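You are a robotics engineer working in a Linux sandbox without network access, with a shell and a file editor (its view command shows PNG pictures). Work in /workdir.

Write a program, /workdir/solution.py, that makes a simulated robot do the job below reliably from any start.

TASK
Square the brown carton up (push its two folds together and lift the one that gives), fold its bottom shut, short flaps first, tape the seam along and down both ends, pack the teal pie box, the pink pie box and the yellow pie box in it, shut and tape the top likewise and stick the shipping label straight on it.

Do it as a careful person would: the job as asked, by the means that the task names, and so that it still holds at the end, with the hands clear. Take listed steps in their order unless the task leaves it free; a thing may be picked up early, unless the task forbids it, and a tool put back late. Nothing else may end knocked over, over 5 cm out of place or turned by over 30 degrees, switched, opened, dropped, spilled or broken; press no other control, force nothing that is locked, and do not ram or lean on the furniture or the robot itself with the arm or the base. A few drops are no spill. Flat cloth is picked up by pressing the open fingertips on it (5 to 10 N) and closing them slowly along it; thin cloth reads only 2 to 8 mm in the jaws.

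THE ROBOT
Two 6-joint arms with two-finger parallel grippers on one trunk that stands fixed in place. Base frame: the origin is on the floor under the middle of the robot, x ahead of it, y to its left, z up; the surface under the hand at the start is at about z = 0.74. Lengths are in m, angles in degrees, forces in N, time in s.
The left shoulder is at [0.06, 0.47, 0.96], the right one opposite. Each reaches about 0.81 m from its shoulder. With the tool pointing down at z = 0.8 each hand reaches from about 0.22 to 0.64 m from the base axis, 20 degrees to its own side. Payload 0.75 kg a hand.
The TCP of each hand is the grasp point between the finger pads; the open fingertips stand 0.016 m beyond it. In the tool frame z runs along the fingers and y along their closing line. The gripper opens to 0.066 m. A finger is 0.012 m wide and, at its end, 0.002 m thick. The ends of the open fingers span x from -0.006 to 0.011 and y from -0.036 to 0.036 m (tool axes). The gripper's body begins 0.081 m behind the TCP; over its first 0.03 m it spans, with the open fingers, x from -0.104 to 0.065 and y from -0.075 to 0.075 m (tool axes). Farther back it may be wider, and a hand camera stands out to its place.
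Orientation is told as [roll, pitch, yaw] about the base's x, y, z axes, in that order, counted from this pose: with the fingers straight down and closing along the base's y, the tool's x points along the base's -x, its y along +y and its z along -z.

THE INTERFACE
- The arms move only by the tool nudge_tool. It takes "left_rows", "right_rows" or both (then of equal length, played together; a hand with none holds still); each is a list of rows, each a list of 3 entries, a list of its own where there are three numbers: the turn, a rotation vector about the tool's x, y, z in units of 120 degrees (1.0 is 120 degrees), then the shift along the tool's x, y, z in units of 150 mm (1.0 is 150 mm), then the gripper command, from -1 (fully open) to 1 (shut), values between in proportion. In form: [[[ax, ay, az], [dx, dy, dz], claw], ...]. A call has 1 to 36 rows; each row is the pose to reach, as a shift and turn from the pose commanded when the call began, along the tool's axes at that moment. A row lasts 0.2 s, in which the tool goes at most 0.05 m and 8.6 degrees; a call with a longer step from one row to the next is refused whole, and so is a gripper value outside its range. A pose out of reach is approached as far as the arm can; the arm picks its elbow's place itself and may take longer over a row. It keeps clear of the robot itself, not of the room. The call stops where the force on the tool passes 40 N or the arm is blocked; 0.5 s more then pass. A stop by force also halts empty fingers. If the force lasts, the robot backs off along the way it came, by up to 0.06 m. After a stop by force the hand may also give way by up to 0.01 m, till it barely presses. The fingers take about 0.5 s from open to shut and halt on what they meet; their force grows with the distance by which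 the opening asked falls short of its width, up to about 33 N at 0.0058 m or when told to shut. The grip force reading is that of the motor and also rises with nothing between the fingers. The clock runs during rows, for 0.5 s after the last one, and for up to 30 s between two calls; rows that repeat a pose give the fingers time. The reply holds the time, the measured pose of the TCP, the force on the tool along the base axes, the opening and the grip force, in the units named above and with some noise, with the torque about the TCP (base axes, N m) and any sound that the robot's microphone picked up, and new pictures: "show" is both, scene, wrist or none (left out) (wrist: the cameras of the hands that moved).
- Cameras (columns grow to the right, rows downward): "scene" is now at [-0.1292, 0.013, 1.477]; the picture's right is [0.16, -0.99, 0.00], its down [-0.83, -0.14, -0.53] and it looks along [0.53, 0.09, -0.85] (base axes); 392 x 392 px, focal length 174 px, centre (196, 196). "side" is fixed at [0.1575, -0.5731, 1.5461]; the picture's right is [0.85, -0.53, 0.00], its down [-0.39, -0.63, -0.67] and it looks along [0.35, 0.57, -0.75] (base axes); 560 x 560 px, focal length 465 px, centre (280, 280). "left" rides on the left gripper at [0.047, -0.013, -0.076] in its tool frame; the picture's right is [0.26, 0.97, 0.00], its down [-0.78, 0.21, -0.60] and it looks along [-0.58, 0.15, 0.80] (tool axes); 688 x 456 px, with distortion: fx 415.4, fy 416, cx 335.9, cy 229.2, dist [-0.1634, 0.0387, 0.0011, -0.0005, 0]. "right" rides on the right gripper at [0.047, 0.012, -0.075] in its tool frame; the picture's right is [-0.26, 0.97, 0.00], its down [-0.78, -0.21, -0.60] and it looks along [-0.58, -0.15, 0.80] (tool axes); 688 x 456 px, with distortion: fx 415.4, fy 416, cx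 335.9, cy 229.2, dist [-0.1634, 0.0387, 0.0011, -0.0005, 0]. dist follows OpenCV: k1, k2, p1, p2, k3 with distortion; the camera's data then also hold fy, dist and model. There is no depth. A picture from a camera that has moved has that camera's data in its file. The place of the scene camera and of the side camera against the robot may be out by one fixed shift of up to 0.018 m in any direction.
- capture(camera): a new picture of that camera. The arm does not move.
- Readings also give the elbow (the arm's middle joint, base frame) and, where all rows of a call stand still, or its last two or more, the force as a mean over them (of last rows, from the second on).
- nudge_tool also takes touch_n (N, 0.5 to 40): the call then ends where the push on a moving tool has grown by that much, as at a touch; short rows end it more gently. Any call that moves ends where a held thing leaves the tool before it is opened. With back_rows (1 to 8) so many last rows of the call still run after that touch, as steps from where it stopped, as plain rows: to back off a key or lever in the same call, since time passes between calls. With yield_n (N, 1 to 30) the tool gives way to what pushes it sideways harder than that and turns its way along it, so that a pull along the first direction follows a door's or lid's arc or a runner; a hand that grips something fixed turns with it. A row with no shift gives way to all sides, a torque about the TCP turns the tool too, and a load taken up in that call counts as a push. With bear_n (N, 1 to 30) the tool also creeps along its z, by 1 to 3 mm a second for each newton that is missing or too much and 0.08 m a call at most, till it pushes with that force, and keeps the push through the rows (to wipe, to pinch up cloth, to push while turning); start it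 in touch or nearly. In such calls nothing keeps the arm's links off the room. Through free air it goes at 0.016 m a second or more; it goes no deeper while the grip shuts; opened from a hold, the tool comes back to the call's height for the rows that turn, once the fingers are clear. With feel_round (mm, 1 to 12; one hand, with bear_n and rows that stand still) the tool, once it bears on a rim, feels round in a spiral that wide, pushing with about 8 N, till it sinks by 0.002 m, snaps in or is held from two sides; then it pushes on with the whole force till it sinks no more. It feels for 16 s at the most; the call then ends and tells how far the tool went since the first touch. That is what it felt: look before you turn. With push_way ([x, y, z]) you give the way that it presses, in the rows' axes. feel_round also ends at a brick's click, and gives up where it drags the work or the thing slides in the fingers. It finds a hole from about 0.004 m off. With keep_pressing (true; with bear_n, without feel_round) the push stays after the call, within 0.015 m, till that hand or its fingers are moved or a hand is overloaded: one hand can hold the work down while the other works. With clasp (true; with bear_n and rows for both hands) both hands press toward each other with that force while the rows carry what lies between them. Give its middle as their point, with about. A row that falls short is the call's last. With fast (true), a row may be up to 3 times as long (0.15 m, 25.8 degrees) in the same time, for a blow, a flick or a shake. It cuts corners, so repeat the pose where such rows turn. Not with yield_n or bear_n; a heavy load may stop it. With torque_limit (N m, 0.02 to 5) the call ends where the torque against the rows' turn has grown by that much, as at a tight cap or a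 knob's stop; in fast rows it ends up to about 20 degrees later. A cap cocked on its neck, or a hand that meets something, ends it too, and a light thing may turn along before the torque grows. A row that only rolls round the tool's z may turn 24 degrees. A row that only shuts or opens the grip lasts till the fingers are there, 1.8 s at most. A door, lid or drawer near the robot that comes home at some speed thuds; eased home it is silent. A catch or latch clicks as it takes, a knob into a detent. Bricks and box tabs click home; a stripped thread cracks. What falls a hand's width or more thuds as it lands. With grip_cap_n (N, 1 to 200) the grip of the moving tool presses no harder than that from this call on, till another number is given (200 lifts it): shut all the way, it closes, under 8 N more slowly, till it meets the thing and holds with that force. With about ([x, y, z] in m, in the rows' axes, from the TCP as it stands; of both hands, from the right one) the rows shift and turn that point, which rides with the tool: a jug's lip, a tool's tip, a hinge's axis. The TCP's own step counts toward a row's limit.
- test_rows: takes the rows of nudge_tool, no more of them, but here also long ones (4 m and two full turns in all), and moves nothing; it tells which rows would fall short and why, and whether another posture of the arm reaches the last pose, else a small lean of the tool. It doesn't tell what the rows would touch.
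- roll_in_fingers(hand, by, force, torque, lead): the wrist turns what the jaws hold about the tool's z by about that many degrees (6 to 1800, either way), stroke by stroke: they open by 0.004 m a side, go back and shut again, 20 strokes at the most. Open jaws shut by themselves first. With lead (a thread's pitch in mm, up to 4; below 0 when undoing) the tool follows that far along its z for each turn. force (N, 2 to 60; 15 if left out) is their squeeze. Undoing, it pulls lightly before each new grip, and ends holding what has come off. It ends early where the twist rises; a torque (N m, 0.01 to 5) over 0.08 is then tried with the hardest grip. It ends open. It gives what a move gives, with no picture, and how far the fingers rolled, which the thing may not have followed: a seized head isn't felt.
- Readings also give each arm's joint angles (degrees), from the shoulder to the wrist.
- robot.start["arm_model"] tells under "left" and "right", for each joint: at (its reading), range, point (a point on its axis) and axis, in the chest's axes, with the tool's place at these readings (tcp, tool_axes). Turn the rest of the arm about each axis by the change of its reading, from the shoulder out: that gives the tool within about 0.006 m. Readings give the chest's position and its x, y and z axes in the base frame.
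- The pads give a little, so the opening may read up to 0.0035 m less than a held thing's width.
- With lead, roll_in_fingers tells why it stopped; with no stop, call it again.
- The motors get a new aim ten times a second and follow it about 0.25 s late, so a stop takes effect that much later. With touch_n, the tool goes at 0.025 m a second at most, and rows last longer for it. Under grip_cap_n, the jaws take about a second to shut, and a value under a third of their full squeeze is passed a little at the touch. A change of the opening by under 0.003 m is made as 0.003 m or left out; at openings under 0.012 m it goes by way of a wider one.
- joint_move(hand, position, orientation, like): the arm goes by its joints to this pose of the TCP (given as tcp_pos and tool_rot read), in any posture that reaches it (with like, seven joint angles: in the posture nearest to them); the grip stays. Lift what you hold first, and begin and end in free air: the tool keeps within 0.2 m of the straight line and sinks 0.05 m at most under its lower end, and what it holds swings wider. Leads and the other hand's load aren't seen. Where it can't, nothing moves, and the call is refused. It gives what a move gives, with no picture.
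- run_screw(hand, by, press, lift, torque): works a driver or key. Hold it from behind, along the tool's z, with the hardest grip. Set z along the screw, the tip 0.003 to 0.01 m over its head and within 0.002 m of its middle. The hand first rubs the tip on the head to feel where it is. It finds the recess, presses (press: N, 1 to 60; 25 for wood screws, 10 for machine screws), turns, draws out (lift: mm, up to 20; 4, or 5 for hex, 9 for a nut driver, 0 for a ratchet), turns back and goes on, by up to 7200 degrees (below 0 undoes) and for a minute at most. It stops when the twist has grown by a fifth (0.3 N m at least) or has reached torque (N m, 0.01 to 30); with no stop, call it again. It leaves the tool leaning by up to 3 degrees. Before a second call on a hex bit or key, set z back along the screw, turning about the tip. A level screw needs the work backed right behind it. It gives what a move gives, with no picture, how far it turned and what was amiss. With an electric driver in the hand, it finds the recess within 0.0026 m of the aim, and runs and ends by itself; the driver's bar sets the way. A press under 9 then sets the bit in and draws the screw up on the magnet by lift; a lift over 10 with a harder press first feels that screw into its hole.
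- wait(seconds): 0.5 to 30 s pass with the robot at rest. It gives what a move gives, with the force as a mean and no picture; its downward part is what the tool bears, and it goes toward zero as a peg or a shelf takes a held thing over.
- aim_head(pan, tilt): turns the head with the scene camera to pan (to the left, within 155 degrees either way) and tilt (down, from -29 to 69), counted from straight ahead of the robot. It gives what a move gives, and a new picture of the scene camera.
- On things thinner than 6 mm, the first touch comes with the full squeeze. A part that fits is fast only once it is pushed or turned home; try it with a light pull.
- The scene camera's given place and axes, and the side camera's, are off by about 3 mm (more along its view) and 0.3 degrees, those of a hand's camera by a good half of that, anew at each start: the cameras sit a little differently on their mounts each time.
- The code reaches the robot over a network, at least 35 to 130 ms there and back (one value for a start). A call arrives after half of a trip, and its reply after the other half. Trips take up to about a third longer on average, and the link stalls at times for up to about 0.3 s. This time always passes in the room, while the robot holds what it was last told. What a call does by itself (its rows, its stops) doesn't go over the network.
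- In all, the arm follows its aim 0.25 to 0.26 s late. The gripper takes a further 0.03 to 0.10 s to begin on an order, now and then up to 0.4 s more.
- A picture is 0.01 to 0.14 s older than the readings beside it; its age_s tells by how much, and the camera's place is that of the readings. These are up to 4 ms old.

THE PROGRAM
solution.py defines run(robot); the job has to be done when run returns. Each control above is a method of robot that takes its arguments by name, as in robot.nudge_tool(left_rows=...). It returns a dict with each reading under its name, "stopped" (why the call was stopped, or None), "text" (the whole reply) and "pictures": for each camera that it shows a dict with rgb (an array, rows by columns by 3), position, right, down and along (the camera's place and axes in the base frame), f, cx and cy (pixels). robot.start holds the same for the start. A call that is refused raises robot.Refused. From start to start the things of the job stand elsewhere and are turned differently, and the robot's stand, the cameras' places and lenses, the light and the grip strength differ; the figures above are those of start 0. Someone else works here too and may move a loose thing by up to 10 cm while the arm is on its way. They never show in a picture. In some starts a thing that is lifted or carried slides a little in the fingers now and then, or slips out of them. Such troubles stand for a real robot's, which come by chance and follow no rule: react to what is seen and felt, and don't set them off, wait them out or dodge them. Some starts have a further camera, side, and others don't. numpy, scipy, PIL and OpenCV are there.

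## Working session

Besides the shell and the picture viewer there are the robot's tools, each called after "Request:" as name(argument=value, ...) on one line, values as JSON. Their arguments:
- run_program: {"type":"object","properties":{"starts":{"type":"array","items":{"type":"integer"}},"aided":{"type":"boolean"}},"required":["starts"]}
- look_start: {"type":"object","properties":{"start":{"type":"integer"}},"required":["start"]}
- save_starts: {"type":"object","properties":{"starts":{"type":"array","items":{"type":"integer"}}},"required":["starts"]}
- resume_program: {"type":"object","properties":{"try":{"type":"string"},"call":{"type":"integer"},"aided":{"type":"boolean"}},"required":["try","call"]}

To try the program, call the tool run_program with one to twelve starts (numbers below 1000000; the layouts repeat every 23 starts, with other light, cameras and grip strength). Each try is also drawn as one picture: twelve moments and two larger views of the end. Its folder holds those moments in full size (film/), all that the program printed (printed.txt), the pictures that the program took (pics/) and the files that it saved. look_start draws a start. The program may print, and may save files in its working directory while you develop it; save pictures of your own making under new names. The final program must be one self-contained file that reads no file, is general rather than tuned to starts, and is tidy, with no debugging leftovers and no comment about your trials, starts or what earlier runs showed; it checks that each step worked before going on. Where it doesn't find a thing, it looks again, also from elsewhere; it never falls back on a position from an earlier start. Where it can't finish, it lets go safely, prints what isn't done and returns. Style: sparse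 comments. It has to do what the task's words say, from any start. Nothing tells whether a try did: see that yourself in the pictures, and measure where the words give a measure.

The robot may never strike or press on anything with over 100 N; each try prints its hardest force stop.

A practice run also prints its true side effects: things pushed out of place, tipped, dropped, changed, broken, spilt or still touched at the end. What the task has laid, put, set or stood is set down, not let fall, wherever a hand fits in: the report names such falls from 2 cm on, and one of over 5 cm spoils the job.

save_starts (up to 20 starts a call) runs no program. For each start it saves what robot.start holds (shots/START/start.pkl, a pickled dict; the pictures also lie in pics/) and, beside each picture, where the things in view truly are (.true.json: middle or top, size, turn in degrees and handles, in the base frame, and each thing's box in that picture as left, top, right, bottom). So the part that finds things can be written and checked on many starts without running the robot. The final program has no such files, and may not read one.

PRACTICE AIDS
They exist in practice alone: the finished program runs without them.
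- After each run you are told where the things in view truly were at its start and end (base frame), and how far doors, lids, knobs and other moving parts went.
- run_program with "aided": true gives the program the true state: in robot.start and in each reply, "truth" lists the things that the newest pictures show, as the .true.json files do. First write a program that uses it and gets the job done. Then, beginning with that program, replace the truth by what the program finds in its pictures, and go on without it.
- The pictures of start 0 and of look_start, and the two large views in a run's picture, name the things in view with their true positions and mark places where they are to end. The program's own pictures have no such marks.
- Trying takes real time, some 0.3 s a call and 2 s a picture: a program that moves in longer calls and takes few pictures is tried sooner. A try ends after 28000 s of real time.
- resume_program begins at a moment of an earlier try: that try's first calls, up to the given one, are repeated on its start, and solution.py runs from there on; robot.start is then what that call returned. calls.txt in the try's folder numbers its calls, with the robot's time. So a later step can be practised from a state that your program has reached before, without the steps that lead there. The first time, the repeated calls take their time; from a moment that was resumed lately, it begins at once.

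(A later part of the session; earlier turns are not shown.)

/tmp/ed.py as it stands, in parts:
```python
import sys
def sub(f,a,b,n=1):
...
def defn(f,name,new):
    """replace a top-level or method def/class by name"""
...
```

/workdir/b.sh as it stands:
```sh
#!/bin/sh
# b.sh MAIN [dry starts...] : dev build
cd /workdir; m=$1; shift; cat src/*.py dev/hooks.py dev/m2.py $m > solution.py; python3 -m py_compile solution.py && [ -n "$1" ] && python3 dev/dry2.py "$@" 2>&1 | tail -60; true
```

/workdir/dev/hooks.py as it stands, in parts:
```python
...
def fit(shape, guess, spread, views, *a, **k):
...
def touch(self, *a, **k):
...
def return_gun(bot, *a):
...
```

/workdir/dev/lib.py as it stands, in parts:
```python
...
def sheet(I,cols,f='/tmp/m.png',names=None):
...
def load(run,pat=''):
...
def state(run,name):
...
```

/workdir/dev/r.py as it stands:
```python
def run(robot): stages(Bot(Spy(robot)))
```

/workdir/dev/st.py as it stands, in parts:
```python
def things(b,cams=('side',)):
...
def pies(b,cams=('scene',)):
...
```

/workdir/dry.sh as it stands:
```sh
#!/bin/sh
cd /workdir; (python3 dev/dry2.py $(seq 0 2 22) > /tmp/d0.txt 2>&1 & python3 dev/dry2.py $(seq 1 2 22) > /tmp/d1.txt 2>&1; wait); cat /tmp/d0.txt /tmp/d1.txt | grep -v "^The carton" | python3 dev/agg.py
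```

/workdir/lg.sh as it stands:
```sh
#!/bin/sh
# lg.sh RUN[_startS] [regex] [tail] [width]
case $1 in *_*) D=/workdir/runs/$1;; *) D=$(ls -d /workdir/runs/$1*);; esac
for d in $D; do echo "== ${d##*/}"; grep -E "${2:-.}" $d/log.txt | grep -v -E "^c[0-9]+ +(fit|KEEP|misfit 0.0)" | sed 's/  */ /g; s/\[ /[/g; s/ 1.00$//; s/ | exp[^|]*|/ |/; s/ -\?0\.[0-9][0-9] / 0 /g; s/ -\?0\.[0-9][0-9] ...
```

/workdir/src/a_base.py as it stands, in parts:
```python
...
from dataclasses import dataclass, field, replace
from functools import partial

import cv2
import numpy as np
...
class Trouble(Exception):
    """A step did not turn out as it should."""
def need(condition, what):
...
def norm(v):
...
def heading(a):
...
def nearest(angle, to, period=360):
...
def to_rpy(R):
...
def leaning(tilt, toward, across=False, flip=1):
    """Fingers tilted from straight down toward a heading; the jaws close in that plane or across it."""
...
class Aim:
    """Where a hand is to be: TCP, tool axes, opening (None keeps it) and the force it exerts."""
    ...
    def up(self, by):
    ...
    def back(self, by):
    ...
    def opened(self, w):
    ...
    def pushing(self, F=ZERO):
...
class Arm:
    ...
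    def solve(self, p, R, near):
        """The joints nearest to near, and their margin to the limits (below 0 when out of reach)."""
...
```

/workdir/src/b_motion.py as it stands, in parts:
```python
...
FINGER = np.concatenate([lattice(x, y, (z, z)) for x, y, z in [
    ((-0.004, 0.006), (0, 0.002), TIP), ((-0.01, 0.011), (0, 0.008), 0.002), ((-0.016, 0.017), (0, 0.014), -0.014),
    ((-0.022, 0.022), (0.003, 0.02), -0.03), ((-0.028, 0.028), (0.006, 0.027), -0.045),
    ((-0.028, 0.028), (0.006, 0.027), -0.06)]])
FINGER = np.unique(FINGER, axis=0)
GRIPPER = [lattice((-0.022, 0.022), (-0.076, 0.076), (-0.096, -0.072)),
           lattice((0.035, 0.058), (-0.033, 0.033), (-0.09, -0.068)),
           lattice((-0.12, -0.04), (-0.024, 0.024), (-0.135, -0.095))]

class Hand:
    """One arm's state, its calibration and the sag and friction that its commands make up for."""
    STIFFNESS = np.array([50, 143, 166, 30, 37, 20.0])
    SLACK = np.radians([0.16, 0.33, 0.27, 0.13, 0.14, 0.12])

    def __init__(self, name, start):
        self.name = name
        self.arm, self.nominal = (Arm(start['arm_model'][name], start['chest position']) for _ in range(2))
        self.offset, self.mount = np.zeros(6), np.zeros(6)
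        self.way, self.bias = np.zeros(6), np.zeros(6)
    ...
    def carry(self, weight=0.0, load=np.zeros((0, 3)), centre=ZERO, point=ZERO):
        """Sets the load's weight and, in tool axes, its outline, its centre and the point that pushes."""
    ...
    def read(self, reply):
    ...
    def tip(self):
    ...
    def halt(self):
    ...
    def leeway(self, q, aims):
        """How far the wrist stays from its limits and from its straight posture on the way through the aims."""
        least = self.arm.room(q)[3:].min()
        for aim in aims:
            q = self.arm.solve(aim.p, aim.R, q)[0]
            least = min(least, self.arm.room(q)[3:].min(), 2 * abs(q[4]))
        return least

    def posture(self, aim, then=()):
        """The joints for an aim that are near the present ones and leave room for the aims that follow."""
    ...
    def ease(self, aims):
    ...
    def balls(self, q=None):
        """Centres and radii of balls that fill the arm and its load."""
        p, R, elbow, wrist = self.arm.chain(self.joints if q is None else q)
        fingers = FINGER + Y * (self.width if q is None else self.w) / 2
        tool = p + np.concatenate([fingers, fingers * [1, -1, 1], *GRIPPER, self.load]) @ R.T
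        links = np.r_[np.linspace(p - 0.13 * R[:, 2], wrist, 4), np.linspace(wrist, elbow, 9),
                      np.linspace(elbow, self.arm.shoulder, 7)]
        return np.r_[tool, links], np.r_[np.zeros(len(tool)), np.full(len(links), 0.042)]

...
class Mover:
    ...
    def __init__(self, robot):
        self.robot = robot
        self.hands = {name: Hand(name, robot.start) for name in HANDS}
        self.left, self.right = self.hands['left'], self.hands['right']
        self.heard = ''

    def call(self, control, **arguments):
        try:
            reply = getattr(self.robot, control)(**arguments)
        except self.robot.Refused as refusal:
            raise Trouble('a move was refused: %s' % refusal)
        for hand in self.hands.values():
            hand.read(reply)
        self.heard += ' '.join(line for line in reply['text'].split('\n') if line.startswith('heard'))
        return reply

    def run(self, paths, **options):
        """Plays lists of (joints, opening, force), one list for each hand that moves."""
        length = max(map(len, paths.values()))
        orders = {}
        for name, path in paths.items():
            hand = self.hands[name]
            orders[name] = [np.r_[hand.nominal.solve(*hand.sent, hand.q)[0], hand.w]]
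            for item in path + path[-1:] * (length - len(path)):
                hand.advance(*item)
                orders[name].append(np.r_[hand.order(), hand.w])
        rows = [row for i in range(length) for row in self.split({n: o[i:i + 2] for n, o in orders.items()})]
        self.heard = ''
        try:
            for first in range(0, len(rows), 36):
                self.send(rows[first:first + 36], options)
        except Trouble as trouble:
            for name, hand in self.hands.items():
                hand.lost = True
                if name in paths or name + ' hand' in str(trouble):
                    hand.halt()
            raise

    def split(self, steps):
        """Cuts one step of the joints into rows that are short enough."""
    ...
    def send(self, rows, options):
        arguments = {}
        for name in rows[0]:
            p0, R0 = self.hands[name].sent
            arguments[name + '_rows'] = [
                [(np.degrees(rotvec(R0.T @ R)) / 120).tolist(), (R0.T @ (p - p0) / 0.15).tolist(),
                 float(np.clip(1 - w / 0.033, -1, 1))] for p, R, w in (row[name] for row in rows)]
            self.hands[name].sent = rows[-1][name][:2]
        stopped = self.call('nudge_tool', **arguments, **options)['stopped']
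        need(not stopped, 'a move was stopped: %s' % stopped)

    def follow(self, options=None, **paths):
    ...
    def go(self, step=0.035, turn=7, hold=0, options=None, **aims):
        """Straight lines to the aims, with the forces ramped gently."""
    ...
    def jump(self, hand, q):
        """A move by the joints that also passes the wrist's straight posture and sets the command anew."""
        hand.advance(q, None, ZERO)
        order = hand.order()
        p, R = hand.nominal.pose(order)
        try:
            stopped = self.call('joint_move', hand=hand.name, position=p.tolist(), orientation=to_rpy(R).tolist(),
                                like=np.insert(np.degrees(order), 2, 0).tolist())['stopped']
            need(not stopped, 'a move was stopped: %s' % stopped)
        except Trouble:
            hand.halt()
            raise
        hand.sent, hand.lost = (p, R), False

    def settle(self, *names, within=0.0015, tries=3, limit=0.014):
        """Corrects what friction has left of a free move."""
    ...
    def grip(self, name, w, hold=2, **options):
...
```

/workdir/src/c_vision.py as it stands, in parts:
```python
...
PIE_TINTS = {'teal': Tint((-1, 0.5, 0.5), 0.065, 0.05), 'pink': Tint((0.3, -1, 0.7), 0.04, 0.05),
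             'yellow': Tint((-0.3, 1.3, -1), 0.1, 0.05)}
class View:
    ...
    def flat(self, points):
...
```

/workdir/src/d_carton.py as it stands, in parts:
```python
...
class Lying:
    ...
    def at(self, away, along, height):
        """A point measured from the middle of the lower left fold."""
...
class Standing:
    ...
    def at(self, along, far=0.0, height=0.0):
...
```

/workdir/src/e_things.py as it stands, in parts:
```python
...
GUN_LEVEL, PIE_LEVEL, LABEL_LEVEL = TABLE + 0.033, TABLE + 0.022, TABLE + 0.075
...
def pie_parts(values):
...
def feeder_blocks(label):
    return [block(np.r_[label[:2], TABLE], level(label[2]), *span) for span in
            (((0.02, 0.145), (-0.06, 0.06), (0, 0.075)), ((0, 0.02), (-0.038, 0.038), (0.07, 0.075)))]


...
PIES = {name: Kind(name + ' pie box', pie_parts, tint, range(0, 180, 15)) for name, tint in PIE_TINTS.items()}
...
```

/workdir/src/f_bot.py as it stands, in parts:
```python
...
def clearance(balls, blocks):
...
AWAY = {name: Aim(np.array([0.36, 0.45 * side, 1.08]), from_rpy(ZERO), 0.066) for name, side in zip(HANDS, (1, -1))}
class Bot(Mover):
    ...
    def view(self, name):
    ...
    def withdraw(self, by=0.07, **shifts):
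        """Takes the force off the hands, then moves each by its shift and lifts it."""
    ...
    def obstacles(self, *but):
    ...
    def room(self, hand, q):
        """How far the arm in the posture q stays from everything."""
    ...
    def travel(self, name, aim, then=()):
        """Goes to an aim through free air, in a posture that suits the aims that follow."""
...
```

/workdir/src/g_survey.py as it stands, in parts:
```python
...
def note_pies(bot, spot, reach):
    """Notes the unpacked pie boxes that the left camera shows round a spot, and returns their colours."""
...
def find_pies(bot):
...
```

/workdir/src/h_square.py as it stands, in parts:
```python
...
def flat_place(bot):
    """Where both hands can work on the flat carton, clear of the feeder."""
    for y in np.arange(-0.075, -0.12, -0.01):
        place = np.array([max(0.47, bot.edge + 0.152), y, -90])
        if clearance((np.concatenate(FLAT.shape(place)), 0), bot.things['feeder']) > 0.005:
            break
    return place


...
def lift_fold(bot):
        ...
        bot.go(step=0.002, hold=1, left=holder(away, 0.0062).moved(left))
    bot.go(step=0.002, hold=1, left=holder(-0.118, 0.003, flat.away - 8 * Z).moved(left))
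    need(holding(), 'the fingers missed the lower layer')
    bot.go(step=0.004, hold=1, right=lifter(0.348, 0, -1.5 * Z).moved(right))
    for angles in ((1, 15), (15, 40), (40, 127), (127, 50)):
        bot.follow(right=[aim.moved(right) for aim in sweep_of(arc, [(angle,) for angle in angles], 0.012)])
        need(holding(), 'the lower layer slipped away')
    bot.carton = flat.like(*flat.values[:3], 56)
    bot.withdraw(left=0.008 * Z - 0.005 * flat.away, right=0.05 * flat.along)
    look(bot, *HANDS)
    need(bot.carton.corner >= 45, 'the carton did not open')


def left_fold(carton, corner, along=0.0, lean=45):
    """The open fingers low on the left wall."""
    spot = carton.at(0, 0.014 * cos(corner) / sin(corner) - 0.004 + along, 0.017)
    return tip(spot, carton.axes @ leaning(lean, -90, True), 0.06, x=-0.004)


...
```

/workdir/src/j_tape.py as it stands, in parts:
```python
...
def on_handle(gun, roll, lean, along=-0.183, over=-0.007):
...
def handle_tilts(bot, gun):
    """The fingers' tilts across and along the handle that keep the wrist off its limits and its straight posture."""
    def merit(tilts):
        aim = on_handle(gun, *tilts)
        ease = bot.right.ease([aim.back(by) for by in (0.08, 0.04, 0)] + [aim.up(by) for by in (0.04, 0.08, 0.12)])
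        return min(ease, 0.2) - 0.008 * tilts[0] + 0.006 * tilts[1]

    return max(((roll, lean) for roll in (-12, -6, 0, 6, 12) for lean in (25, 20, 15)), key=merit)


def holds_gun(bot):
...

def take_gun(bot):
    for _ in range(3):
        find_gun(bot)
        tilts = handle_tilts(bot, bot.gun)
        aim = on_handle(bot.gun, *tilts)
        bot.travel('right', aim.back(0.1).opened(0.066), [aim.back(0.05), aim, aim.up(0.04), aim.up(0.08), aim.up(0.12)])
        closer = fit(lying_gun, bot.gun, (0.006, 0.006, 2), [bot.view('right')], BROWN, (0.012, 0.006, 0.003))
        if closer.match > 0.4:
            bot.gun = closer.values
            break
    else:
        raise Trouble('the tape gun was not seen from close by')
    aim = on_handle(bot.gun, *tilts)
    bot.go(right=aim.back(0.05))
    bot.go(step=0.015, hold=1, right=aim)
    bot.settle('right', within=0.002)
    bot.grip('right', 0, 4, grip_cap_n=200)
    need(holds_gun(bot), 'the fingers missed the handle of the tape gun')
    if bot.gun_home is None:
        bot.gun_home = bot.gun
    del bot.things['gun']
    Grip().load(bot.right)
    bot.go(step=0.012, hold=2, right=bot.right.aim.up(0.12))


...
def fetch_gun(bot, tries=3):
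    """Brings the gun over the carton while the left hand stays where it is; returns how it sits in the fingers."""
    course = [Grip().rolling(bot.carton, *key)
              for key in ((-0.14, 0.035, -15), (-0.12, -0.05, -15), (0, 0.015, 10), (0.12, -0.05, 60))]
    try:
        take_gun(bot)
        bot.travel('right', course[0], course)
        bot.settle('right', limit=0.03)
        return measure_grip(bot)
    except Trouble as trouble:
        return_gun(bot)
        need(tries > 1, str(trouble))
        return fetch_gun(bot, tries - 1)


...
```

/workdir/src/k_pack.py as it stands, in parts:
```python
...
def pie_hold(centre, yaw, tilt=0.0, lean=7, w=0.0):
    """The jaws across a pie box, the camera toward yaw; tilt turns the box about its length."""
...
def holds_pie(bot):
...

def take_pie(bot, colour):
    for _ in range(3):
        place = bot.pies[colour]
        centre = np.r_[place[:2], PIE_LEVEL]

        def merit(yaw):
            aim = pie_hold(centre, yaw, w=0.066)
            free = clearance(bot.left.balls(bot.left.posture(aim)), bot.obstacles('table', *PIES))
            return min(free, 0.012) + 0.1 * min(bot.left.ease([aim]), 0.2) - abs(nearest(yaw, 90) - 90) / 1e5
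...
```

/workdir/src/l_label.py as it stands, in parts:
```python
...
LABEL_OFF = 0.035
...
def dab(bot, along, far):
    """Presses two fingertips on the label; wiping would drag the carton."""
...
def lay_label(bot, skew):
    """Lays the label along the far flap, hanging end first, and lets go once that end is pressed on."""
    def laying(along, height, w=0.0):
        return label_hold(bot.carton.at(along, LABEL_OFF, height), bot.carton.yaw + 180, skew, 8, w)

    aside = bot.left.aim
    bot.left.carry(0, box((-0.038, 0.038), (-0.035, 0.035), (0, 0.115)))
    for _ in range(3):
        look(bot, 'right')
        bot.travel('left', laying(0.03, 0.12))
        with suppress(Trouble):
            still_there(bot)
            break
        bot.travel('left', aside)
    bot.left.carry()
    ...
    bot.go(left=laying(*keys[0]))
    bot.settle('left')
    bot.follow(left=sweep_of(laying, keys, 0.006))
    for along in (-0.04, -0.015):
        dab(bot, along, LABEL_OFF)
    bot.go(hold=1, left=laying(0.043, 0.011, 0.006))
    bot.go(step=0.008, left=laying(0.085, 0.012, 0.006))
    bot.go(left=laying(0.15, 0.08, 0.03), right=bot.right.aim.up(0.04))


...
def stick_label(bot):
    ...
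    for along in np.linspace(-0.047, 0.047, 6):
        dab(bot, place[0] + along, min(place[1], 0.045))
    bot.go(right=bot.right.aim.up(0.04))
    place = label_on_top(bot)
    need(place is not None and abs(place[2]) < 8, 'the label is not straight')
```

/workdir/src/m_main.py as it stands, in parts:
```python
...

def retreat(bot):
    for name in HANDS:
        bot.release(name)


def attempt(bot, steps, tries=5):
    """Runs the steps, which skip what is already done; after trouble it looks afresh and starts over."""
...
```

```bash
cd /workdir && ./lg.sh 076_start20 'look|touch|FIT rs' 26 130 | head -16; python3 - <<'E'
exec(open('dev/lib.py').read())
f=sorted(glob.glob('runs/076_start20/pics/*_left.png'))
print(f[-3:])
sheet([cv2.imread(f[-1]),cv2.imread(sorted(glob.glob('runs/076_start20/pics/*_right.png'))[-1])],2)
E
```

```text
== 076_start20
c417 look open_for_packing s0.86 | got 345 -41 0 92 -46 2 0 2 | true 346 -42 0 93 -46 0 0 -0
c446 look open_for_packing s0.85 | got 345 -41 0 92 -46 2 0 2 | true 346 -42 0 93 -46 0 0 -0
c483 look open_for_packing s0.89 | got 345 -41 0 92 -46 2 0 2 | true 346 -43 0 93 -46 0 0 -0
c488 look ready_top s0.87 | got 345 -41 0 92 -46 2 0 2 | true 346 -43 0 93 -46 0 0 -0
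c511 look ready_top s0.91 | got 346 -43 0 93 -8 2 0 2 | true 346 -43 0 93 -7 2 0 -0
c527 look ready_top s0.74 | got 395 -114 -28 93 -8 2 2 0 | true 394 -113 -28 93 -8 1 0 -0
c542 look top_shorts s0.86,0.86 | got 395 -113 152 92 2 -10 58 64 | true 393 -114 151 93 0 -8 64 65
c564 look shut_tape2 s0.87 | got 393 -113 152 93 90 -8 89 89 | true 392 -111 151 93 90 -8 90 90
c578 look shut_tape2 s0.96 | got 391 -110 151 93 90 90 89 89 | true 392 -111 151 93 90 90 90 90
c591 FIT rs [48.442 -0.1768 -0.0107] sd [0.5133 0.0013 0.0008] m0.50 n 55 0.1s
c596 touch {'r': 10.2}
c604 touch {'r': 1.4}
c619 touch {'r': 5.9}
c637 look shut_tape2 s0.88 | got 393 -111 152 93 90 90 89 89 | true 392 -112 151 93 90 90 90 90
c644 look stick_label s0.89 | got 393 -111 151 93 90 90 89 89 | true 392 -112 151 93 90 90 90 90
['runs/076_start20/pics/685_left.png', 'runs/076_start20/pics/721_left.png', 'runs/076_start20/pics/747_left.png']
```

View /tmp/m.png

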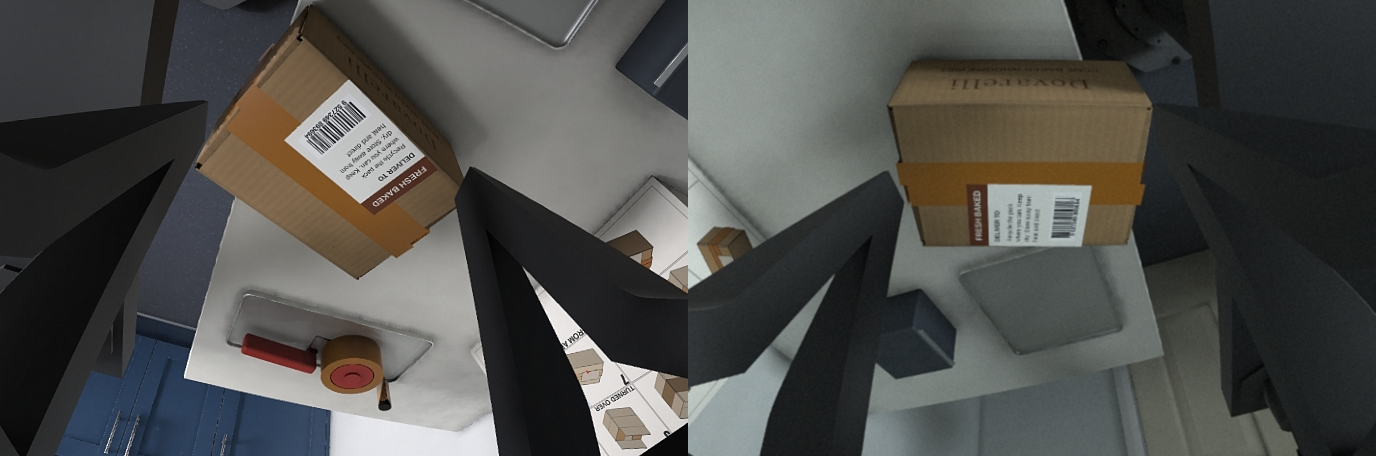

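```bash
cd /workdir && python3 - <<'E'
exec(open('/workdir/dev/ed.py').read())
# stops reset both arms
defn('b_motion','call','''    def call(self, control, **arguments):
        try:
            reply = getattr(self.robot, control)(**arguments)
        except self.robot.Refused as refusal:
            raise Trouble('a move was refused: %s' % refusal)
        for hand in self.hands.values():
            hand.read(reply)
            if reply['stopped']:
                hand.halt()
        need(not reply['stopped'], 'a move was stopped: %s' % reply['stopped'])
''')
sub('b_motion','''        self.heard = ''
        try:
            for first in range(0, len(rows), 36):
                self.send(rows[first:first + 36], options)
        except Trouble as trouble:
            for name, hand in self.hands.items():
                hand.lost = True
                if name in paths or name + ' hand' in str(trouble):
                    hand.halt()
            raise
''','''        try:
            for first in range(0, len(rows), 36):
                self.send(rows[first:first + 36], options)
        except Trouble:
            for name in paths:
                self.hands[name].halt()
            raise
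''')
sub('b_motion',"        self.heard = ''\n","")
sub('b_motion','''        stopped = self.call('nudge_tool', **arguments, **options)['stopped']
        need(not stopped, 'a move was stopped: %s' % stopped)
''','''        self.call('nudge_tool', **arguments, **options)
''')
sub('b_motion','''            stopped = self.call('joint_move', hand=hand.name, position=p.tolist(), orientation=to_rpy(R).tolist(),
                                like=np.insert(np.degrees(order), 2, 0).tolist())['stopped']
            need(not stopped, 'a move was stopped: %s' % stopped)
''','''            self.call('joint_move', hand=hand.name, position=p.tolist(), orientation=to_rpy(R).tolist(),
                      like=np.insert(np.degrees(order), 2, 0).tolist())
''')
sub('b_motion',"least = min(least, self.arm.room(q)[3:].min(), 2 * abs(q[4]))","least = min(least, self.arm.room(q)[3:].min(), 2 * abs(q[4]), 2.6 - abs(q[3]))")
sub('b_motion','''class Hand:
''','''def gripper_points(aim):
    finger = FINGER + Y * aim.w / 2
    return aim.p + np.concatenate([finger, finger * [1, -1, 1], *GRIPPER]) @ aim.R.T


class Hand:
''')
sub('b_motion','''        fingers = FINGER + Y * (self.width if q is None else self.w) / 2
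        tool = p + np.concatenate([fingers, fingers * [1, -1, 1], *GRIPPER, self.load]) @ R.T
''','''        tool = np.r_[gripper_points(Aim(p, R, self.width if q is None else self.w)), p + self.load @ R.T]
''')
# squaring
sub('h_square',"max(0.47, bot.edge + 0.152)","max(0.486, bot.edge + 0.152)")
sub('h_square',"left=0.008 * Z - 0.005 * flat.away","left=0.008 * Z - 0.024 * flat.away")
# pies
sub('e_things',"((0, 0.02), (-0.038, 0.038), (0.07, 0.075))","((0, 0.02), (-0.038, 0.038), (0.055, 0.075))")
defn('k_pack','take_pie','''def sight_pie(bot, colour):
    """Looks at a pie box from close above, and returns the heading of the camera that suits taking it."""
    for _ in range(3):
        place = bot.pies[colour]
        centre = np.r_[place[:2], PIE_LEVEL]

        def merit(yaw):
            aim = pie_hold(centre, yaw, w=0.066)
            free = clearance(bot.left.balls(bot.left.posture(aim)), bot.obstacles('table', 'feeder', *PIES))
            return min(free, 0.012) + 0.1 * min(bot.left.ease([aim]), 0.2) - abs(nearest(yaw, 90) - 90) / 1e5

        yaw = max((place[2], place[2] + 180), key=merit)
        above = pie_hold(centre + 0.12 * Z + 0.04 * heading(yaw), yaw, lean=-8, w=0.066)
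        bot.travel('left', above, [pie_hold(centre, yaw)])
        if colour not in note_pies(bot, place, 0.16):
            find_pies(bot)
        elif norm(bot.pies[colour][:2] - place[:2]) < 0.02:
            return yaw
    raise Trouble('the %s pie box was not seen from close by' % colour)


def round_pie(bot, colour, toward):
    """The open fingers on either side of a pie box, set off and tilted as far as its neighbours require."""
    place = bot.pies[colour]
    centre, yaw = np.r_[place[:2], PIE_LEVEL], nearest(place[2], toward, 180)
    loose = [bot.things[name][0] for name in PIES if name in bot.things]
    firm = bot.obstacles('table', *PIES) + bot.things[colour]

    def grasp(tilt, shift, w):
        return pie_hold(centre + heading(yaw + 90) * shift, yaw, tilt, w=w)

    def merit(how):
        points = gripper_points(grasp(*how))
        return min(clearance((points + 0.013 * Z, 0), loose), clearance((points, 0), firm)) - abs(how[0]) / 1e4

    return grasp(*max(product(range(-15, 16, 5), np.linspace(-0.008, 0.008, 9), (0.054, 0.06, 0.066)), key=merit))


def take_pie(bot, colour):
    toward = sight_pie(bot, colour)
    bot.go(hold=1, left=round_pie(bot, colour, toward).up(0.04).opened(0.066))
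    closer = fit(pie_parts, bot.pies[colour], (0.004, 0.004, 2), [bot.view('left')], PIE_TINTS[colour], (0.005, 0.003, 0.002))
    need(closer.match > 0.2, 'the %s pie box has been moved' % colour)
    bot.pies[colour], bot.things[colour] = closer.values, pie_parts(closer.values)
    aim = round_pie(bot, colour, toward)
    bot.go(hold=1, left=aim.back(0.026))
    bot.settle('left', tries=2)
    bot.go(step=0.008, hold=1, left=aim)
    bot.settle('left', within=0.002, tries=2, limit=0.008)
    bot.grip('left', 0, 5, grip_cap_n=6)
    need(holds_pie(bot), 'the fingers missed the %s pie box' % colour)
    bot.left.carry(1.0, (bot.things.pop(colour)[0] - aim.p) @ aim.R)
    return bot.left.aim
''')
sub('a_base',"from functools import partial\n","from functools import partial\nfrom itertools import product\n")
# gun
sub('j_tape',"return min(ease, 0.2) - 0.008 * tilts[0] + 0.006 * tilts[1]","return min(ease, 0.36) - 0.003 * tilts[0] + 0.004 * tilts[1]")
sub('j_tape',"for lean in (25, 20, 15)), key=merit)","for lean in (25, 20, 15, 10)), key=merit)")
sub('j_tape','''    try:
        take_gun(bot)
''','''    holding = bot.left.aim
    try:
        take_gun(bot)
''')
sub('j_tape','''        need(tries > 1, str(trouble))
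''','''        need(tries > 1, str(trouble))
        bot.go(left=holding)
''')
sub('m_main','''def retreat(bot):
''','''def retreat(bot):
    for _ in range(3):
        if bot.gun_home is not None and holds_gun(bot):
            with suppress(Trouble):
                return_gun(bot)
''')
# label
defn('l_label','dab','''def press_label(bot, along, far, force=4):
    """Lifts two fingertips and presses them on the label; wiping would drag the carton."""
    def fingers(height, down=0.0):
        return tip(bot.carton.at(along, far, height), leaning(35, bot.carton.yaw, True), 0.04, -down * Z)

    if bot.right.F.any():
        bot.go(right=bot.right.aim.pushing().up(0.018))
    else:
        bot.travel('right', fingers(0.05))
    bot.go(right=fingers(0.018))
    bot.touch(right=fingers(0.004, force))
''')
sub('l_label','''    for along in (-0.04, -0.015):
        dab(bot, along, LABEL_OFF)
''','''    press_label(bot, -0.04, LABEL_OFF)
    press_label(bot, -0.015, LABEL_OFF, 6)
''')
sub('l_label','''    bot.go(left=laying(0.15, 0.08, 0.03), right=bot.right.aim.up(0.04))
''','''    bot.go(left=laying(0.15, 0.08, 0.03))
    bot.withdraw(0.04, right=0.02 * Z)
''')
sub('l_label','''        dab(bot, place[0] + along, min(place[1], 0.045))
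    bot.go(right=bot.right.aim.up(0.04))
''','''        press_label(bot, place[0] + along, min(place[1], 0.045))
    bot.withdraw(0.04, right=0.02 * Z)
''')
E
grep -n "heard\|\.call(" src/*.py dev/hooks.py dev/dry2.py dev/r.py | cut -c1-200
python3 - <<'E'
exec(open('/workdir/dev/lib.py').read())
b=state('076_start20','calibrate'); b.right.q=b.right.posture(AWAY['right'])
import re
src=open('/workdir/dev/dry2.py').read(); print([l[:200] for l in src.split('\n') if 'LAY' in l])
E
```

```text
src/b_motion.py:143:        self.heard = ''
src/b_motion.py:152:        self.heard += ' '.join(line for line in reply['text'].split('\n') if line.startswith('heard'))
src/b_motion.py:166:        self.heard = ''
src/b_motion.py:196:        stopped = self.call('nudge_tool', **arguments, **options)['stopped']
src/b_motion.py:247:            stopped = self.call('joint_move', hand=hand.name, position=p.tolist(), orientation=to_rpy(R).tolist(),
src/g_survey.py:20:        bot.call('aim_head', pan=pan, tilt=tilt)
["LAY=pickle.load(open('/workdir/dev/layouts.pkl','rb'))", "    G.update(LAY=LAY[s],TT=T,OUT=out); exec(open('/workdir/dev/dryhooks.py').read(),G)"]Traceback (most recent call last):
  File "<stdin>", line 3, in <module>
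  File "<string>", line 9, in defn
FileNotFoundError: [Errno 2] No such file or directory: '/workdir/src/b_motion'
```

```bash
cd /workdir && cat dev/ed.py; d=$(ls -td /tmp/bash_jobs.*/* | sed -n 2p); ls $d; grep -l "def round_pie" -r /tmp/bash_jobs.* 2>/dev/null | head; grep -n "def call" -A22 dev/hooks.py | cut -c1-200
```

```text
import sys
def sub(f,a,b,n=1):
    p='/workdir/'+(f if '/' in f else 'src/'+f); s=open(p).read()
    if s.count(a)!=n: print('!!',f,s.count(a),a[:70]); return
    open(p,'w').write(s.replace(a,b))
def defn(f,name,new):
    """replace a top-level or method def/class by name"""
    import re
    p='/workdir/'+(f if '/' in f else 'src/'+f); L=open(p).read().split('\n')
    I=[i for i,l in enumerate(L) if re.match(r'\s{0,4}(def|class) %s\b'%name,l)]
    if len(I)>1: I=[i for i in I if not L[i].startswith(' ')] or I
    if len(I)!=1: print('!!',f,name,len(I)); return
    i=I[0]; ind=len(L[i])-len(L[i].lstrip()); j=i+1
    while j<len(L) and (not L[j].strip() or len(L[j])-len(L[j].lstrip())>ind): j+=1
    while not L[j-1].strip(): j-=1
    if not new:
        while j<len(L)-1 and not L[j].strip(): j+=1
    open(p,'w').write('\n'.join(L[:i]+(new.strip('\n').split('\n') if new else [])+L[j:]))
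__pycache__
b.sh
bench.sh
crop.sh
dev
dry.sh
l.sh
lg.sh
mk.sh
mv.sh
pic.sh
pics
runs
shots
solution.py
src
start0
x.sh
```

```bash
cd /workdir && sed -i "s#else 'src/'+f)#else 'src/'+f.replace('.py','')+'.py')#" dev/ed.py && cat > /tmp/e.py <<'E'
exec(open('/workdir/dev/ed.py').read())
defn('b_motion','call','''    def call(self, control, **arguments):
        try:
            reply = getattr(self.robot, control)(**arguments)
        except self.robot.Refused as refusal:
            raise Trouble('a move was refused: %s' % refusal)
        stopped = reply.get('stopped')
        for hand in self.hands.values():
            hand.read(reply)
            if stopped:
                hand.halt()
        need(not stopped, 'a move was stopped: %s' % stopped)
''')
sub('b_motion','''        self.heard = ''
        try:
            for first in range(0, len(rows), 36):
                self.send(rows[first:first + 36], options)
        except Trouble as trouble:
            for name, hand in self.hands.items():
                hand.lost = True
                if name in paths or name + ' hand' in str(trouble):
                    hand.halt()
            raise
''','''        try:
            for first in range(0, len(rows), 36):
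                self.send(rows[first:first + 36], options)
        except Trouble:
            for name in paths:
                self.hands[name].halt()
            raise
''')
sub('b_motion',"        self.heard = ''\n","")
sub('b_motion','''        stopped = self.call('nudge_tool', **arguments, **options)['stopped']
        need(not stopped, 'a move was stopped: %s' % stopped)
''','''        self.call('nudge_tool', **arguments, **options)
''')
sub('b_motion','''            stopped = self.call('joint_move', hand=hand.name, position=p.tolist(), orientation=to_rpy(R).tolist(),
                                like=np.insert(np.degrees(order), 2, 0).tolist())['stopped']
            need(not stopped, 'a move was stopped: %s' % stopped)
''','''            self.call('joint_move', hand=hand.name, position=p.tolist(), orientation=to_rpy(R).tolist(),
                      like=np.insert(np.degrees(order), 2, 0).tolist())
''')
sub('b_motion',"least = min(least, self.arm.room(q)[3:].min(), 2 * abs(q[4]))","least = min(least, self.arm.room(q)[3:].min(), 2 * abs(q[4]), 2.6 - abs(q[3]))")
sub('b_motion','''class Hand:
''','''def gripper_points(aim):
    finger = FINGER + Y * aim.w / 2
    return aim.p + np.concatenate([finger, finger * [1, -1, 1], *GRIPPER]) @ aim.R.T


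class Hand:
''')
sub('b_motion','''        fingers = FINGER + Y * (self.width if q is None else self.w) / 2
        tool = p + np.concatenate([fingers, fingers * [1, -1, 1], *GRIPPER, self.load]) @ R.T
''','''        tool = np.r_[gripper_points(Aim(p, R, self.width if q is None else self.w)), p + self.load @ R.T]
''')
sub('h_square',"max(0.47, bot.edge + 0.152)","max(0.486, bot.edge + 0.152)")
sub('h_square',"left=0.008 * Z - 0.005 * flat.away","left=0.008 * Z - 0.024 * flat.away")
sub('e_things',"((0, 0.02), (-0.038, 0.038), (0.07, 0.075))","((0, 0.02), (-0.038, 0.038), (0.055, 0.075))")
defn('k_pack','take_pie','''def sight_pie(bot, colour):
    """Looks at a pie box from close above, and returns the heading of the camera that suits taking it."""
    for _ in range(3):
        place = bot.pies[colour]
        centre = np.r_[place[:2], PIE_LEVEL]

        def merit(yaw):
            aim = pie_hold(centre, yaw, w=0.066)
            free = clearance(bot.left.balls(bot.left.posture(aim)), bot.obstacles('table', 'feeder', *PIES))
            return min(free, 0.012) + 0.1 * min(bot.left.ease([aim]), 0.2) - abs(nearest(yaw, 90) - 90) / 1e5

        yaw = max((place[2], place[2] + 180), key=merit)
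        above = pie_hold(centre + 0.12 * Z + 0.04 * heading(yaw), yaw, lean=-8, w=0.066)
        bot.travel('left', above, [pie_hold(centre, yaw)])
        if colour not in note_pies(bot, place, 0.16):
            find_pies(bot)
        elif norm(bot.pies[colour][:2] - place[:2]) < 0.02:
            return yaw
    raise Trouble('the %s pie box was not seen from close by' % colour)


def round_pie(bot, colour, toward):
    """The open fingers on either side of a pie box, set off and tilted as far as its neighbours require."""
    place = bot.pies[colour]
    centre, yaw = np.r_[place[:2], PIE_LEVEL], nearest(place[2], toward, 180)
    loose = [bot.things[name][0] for name in PIES if name in bot.things]
    firm = bot.obstacles('table', *PIES) + bot.things[colour]

    def grasp(tilt, shift, w):
        return pie_hold(centre + heading(yaw + 90) * shift, yaw, tilt, w=w)

    def merit(how):
        points = gripper_points(grasp(*how))
        return min(clearance((points + 0.013 * Z, 0), loose), clearance((points, 0), firm)) - abs(how[0]) / 1e4

    return grasp(*max(product(range(-15, 16, 5), np.linspace(-0.008, 0.008, 9), (0.054, 0.06, 0.066)), key=merit))


def take_pie(bot, colour):
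    toward = sight_pie(bot, colour)
    bot.go(hold=1, left=round_pie(bot, colour, toward).up(0.04).opened(0.066))
    closer = fit(pie_parts, bot.pies[colour], (0.004, 0.004, 2), [bot.view('left')], PIE_TINTS[colour], (0.005, 0.003, 0.002))
    need(closer.match > 0.2, 'the %s pie box has been moved' % colour)
    bot.pies[colour], bot.things[colour] = closer.values, pie_parts(closer.values)
    aim = round_pie(bot, colour, toward)
    bot.go(hold=1, left=aim.back(0.026))
    bot.settle('left', tries=2)
    bot.go(step=0.008, hold=1, left=aim)
    bot.settle('left', within=0.002, tries=2, limit=0.008)
    bot.grip('left', 0, 5, grip_cap_n=6)
    need(holds_pie(bot), 'the fingers missed the %s pie box' % colour)
    bot.left.carry(1.0, (bot.things.pop(colour)[0] - aim.p) @ aim.R)
    return bot.left.aim
''')
sub('a_base',"from functools import partial\n","from functools import partial\nfrom itertools import product\n")
sub('j_tape',"return min(ease, 0.2) - 0.008 * tilts[0] + 0.006 * tilts[1]","return min(ease, 0.36) - 0.003 * tilts[0] + 0.004 * tilts[1]")
sub('j_tape',"for lean in (25, 20, 15)), key=merit)","for lean in (25, 20, 15, 10)), key=merit)")
sub('j_tape','''    try:
        take_gun(bot)
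''','''    holding = bot.left.aim
    try:
        take_gun(bot)
''')
sub('j_tape','''        need(tries > 1, str(trouble))
''','''        need(tries > 1, str(trouble))
        bot.go(left=holding)
''')
sub('m_main','''def retreat(bot):
''','''def retreat(bot):
    for _ in range(3):
        if bot.gun_home is not None and holds_gun(bot):
            with suppress(Trouble):
                return_gun(bot)
''')
defn('l_label','dab','''def press_label(bot, along, far, force=4):
    """Lifts two fingertips and presses them on the label; wiping would drag the carton."""
    def fingers(height, down=0.0):
        return tip(bot.carton.at(along, far, height), leaning(35, bot.carton.yaw, True), 0.04, -down * Z)

    if bot.right.F.any():
        bot.go(right=bot.right.aim.pushing().up(0.018))
    else:
        bot.travel('right', fingers(0.05))
    bot.go(right=fingers(0.018))
    bot.touch(right=fingers(0.004, force))
''')
sub('l_label','''    for along in (-0.04, -0.015):
        dab(bot, along, LABEL_OFF)
''','''    press_label(bot, -0.04, LABEL_OFF)
    press_label(bot, -0.015, LABEL_OFF, 6)
''')
sub('l_label','''    bot.go(left=laying(0.15, 0.08, 0.03), right=bot.right.aim.up(0.04))
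''','''    bot.go(left=laying(0.15, 0.08, 0.03))
    bot.withdraw(0.04, right=0.02 * Z)
''')
sub('l_label','''        dab(bot, place[0] + along, min(place[1], 0.045))
    bot.go(right=bot.right.aim.up(0.04))
''','''        press_label(bot, place[0] + along, min(place[1], 0.045))
    bot.withdraw(0.04, right=0.02 * Z)
''')
E
python3 /tmp/e.py; cat > dev/guns.py <<'E'
exec(open('/workdir/dev/lib.py').read())
b=state('076_start20','calibrate'); h=b.right; h.offset*=0; h.q=h.posture(AWAY['right'])
LAY=pickle.load(open('/workdir/dev/layouts.pkl','rb'))
for s in range(23):
    g=LAY[s]['gun']; t=handle_tilts(b,g); aim=on_handle(g,*t); A=[aim.back(.1),aim.back(0.05), aim, aim.up(0.04), aim.up(0.08), aim.up(0.12)]
    q=h.posture(A[0],A); Q=[]
    for a in A: q=h.arm.solve(a.p,a.R,q)[0]; Q.append(np.degrees(q[3:]).round().astype(int))
    print(s,np.round(g,2),t,'%.2f'%h.ease(A),Q[0],Q[2],Q[-1])
E
python3 dev/guns.py
```

```text
0 [ 0.68 -0.49 24.32] (-6, 25) 0.50 [ 27  25 116] [ 44  14 100] [ 19  32 128]
1 [ 0.69 -0.52 11.19] (0, 25) 0.51 [ 24  26 136] [ 37  15 123] [ 17  33 146]
2 [ 0.69 -0.57  1.45] (6, 25) 0.43 [ 29  27 139] [ 45  17 125] [ 21  34 151]
3 [ 0.68 -0.57 -8.1 ] (-12, 25) 0.40 [ -38   29 -137] [ -55   19 -122] [ -28   34 -152]
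4 [  0.58  -0.61 -19.5 ] (-12, 25) 0.72 [ -46   33 -114] [-77  21 -86] [ -37   35 -132]
5 [  0.66  -0.56 -10.71] (-12, 25) 0.54 [ -41   30 -129] [ -61   20 -111] [ -31   35 -144]
6 [ 0.67 -0.59 -7.62] (-12, 25) 0.33 [ -37   26 -141] [ -59   16 -121] [ -27   32 -156]
7 [  0.61  -0.6  -19.29] (-12, 25) 0.73 [ -44   34 -117] [-68  22 -97] [ -35   37 -133]
8 [  0.61  -0.56 -12.39] (-12, 25) 0.64 [ -44   30 -121] [-74  19 -95] [ -34   34 -138]
9 [  0.66  -0.56 -12.2 ] (-12, 25) 0.58 [ -41   32 -127] [ -60   21 -110] [ -32   36 -142]
10 [ 0.65 -0.58  3.26] (0, 25) 0.36 [ 25  23 136] [ 52  10 110] [ 17  30 147]
11 [ 0.61 -0.61  2.3 ] (0, 25) 0.40 [ 31  24 125] [66 11 91] [ 21  30 138]
12 [  0.64  -0.62 -14.93] (-12, 25) 0.49 [ -41   29 -131] [ -64   18 -111] [ -31   33 -147]
13 [ 0.69 -0.48 12.1 ] (0, 25) 0.40 [ 20  24 143] [ 34  13 130] [ 14  32 152]
14 [ 0.62 -0.52 15.34] (0, 25) 0.50 [ 35  27 113] [67 14 83] [ 25  32 128]
15 [ 0.57 -0.63 -0.31] (0, 25) 0.37 [ 33  23 121] [87 11 69] [ 22  29 136]
16 [  0.57  -0.62 -16.45] (-12, 25) 0.59 [ -47   27 -122] [-91  17 -81] [ -35   31 -141]
17 [  0.61  -0.61 -20.13] (-12, 25) 0.74 [ -44   34 -117] [-68  22 -96] [ -35   37 -132]
18 [  0.63  -0.65 -22.89] (-12, 25) 0.64 [ -42   33 -123] [ -61   22 -107] [ -33   37 -138]
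19 [ 0.65 -0.56  6.91] (0, 25) 0.40 [ 27  23 132] [ 53  11 107] [ 18  30 144]
20 [ 0.64 -0.52  1.09] (12, 25) 0.49 [ 42  27 130] [ 71  17 103] [ 31  32 147]
21 [ 0.64 -0.52  0.77] (12, 25) 0.49 [ 42  27 130] [ 71  17 103] [ 31  32 147]
22 [ 0.65 -0.53  0.49] (12, 25) 0.47 [ 41  27 131] [ 71  16 104] [ 30  32 148]
```

```bash
cd /workdir && sed -i 's/return min(ease, 0.36) - 0.003/return min(ease, 0.46) - 0.003/' src/j_tape.py && python3 dev/guns.py | awk '{printf "%s ", $0; print ""}' | cut -d']' -f2,3 | sed -n '4p;7p;11p;12p;14p;16p;20p' && export OMP_NUM_THREADS=1 && ./b.sh dev/r.py && timeout 560 ./dry.sh | cut -c1-150
```

```text
 (-12, 25) 0.40 [ -38   29 -137] [ -55   19 -122
 (-12, 25) 0.33 [ -37   26 -141] [ -59   16 -121
 (6, 25) 0.60 [ 35  29 125] [ 57  17 105
 (6, 25) 0.65 [ 38  31 116] [63 19 94
 (6, 25) 0.54 [ 31  30 132] [ 46  19 119
 (6, 25) 0.60 [ 40  30 112] [75 17 80
 (6, 25) 0.64 [ 36  30 122] [ 57  18 104
lift_fold:1368 r:gun n1 4:4
lift_fold:1369 r:gun n2 4:1 17:2
lift_fold:1370 r:gun n2 4:1 17:2
lift_fold:1376 r:gun n2 4:2 17:4
push_fold:1408 l:feeder n3 16:-1 15:1 10:3
push_fold:1408 l:pie n1 19:2
push_fold:1409 l:feeder n4 17:-5 16:1 15:1 10:3
push_fold:1417 l:feeder n1 17:-5
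push_fold:1420 l:feeder n1 17:-5
push_fold:1423 l:feeder n1 17:-4
shut_long:1740 rshort n23 0:12 2:12 4:12 6:12
take_gun:1820 r:gun n23 0:-11 2:-11 4:-11 6:-11
take_pie:2056 l:pie n1 15:2
take_pie:2058 l:pie n23 0:-16 2:-16 4:-16 6:-16
take_labe:2178 l:feeder n23 0:-6 2:-6 4:-6 6:-6
take_labe:2180 l:feeder n23 0:-2 2:-2 4:-2 6:-2
T/lay_label:2207 lsing n1 4:79
```

```bash
cd /workdir && sed -i 's/spot = carton.at(0, 0.014 \* cos(corner)/spot = carton.at(-0.016, 0.014 * cos(corner)/' src/h_square.py && export OMP_NUM_THREADS=1 && ./b.sh dev/r.py && python3 dev/dry2.py 17 | cut -c1-100 | head -12
```

```text
The carton is packed, taped and labelled.
17 c635 lift_fold:1369 r:gun 2 | lift_fold:1370 r:gun 2 | lift_fold:1376 r:gun 4 | shut_long:1740 rs
```

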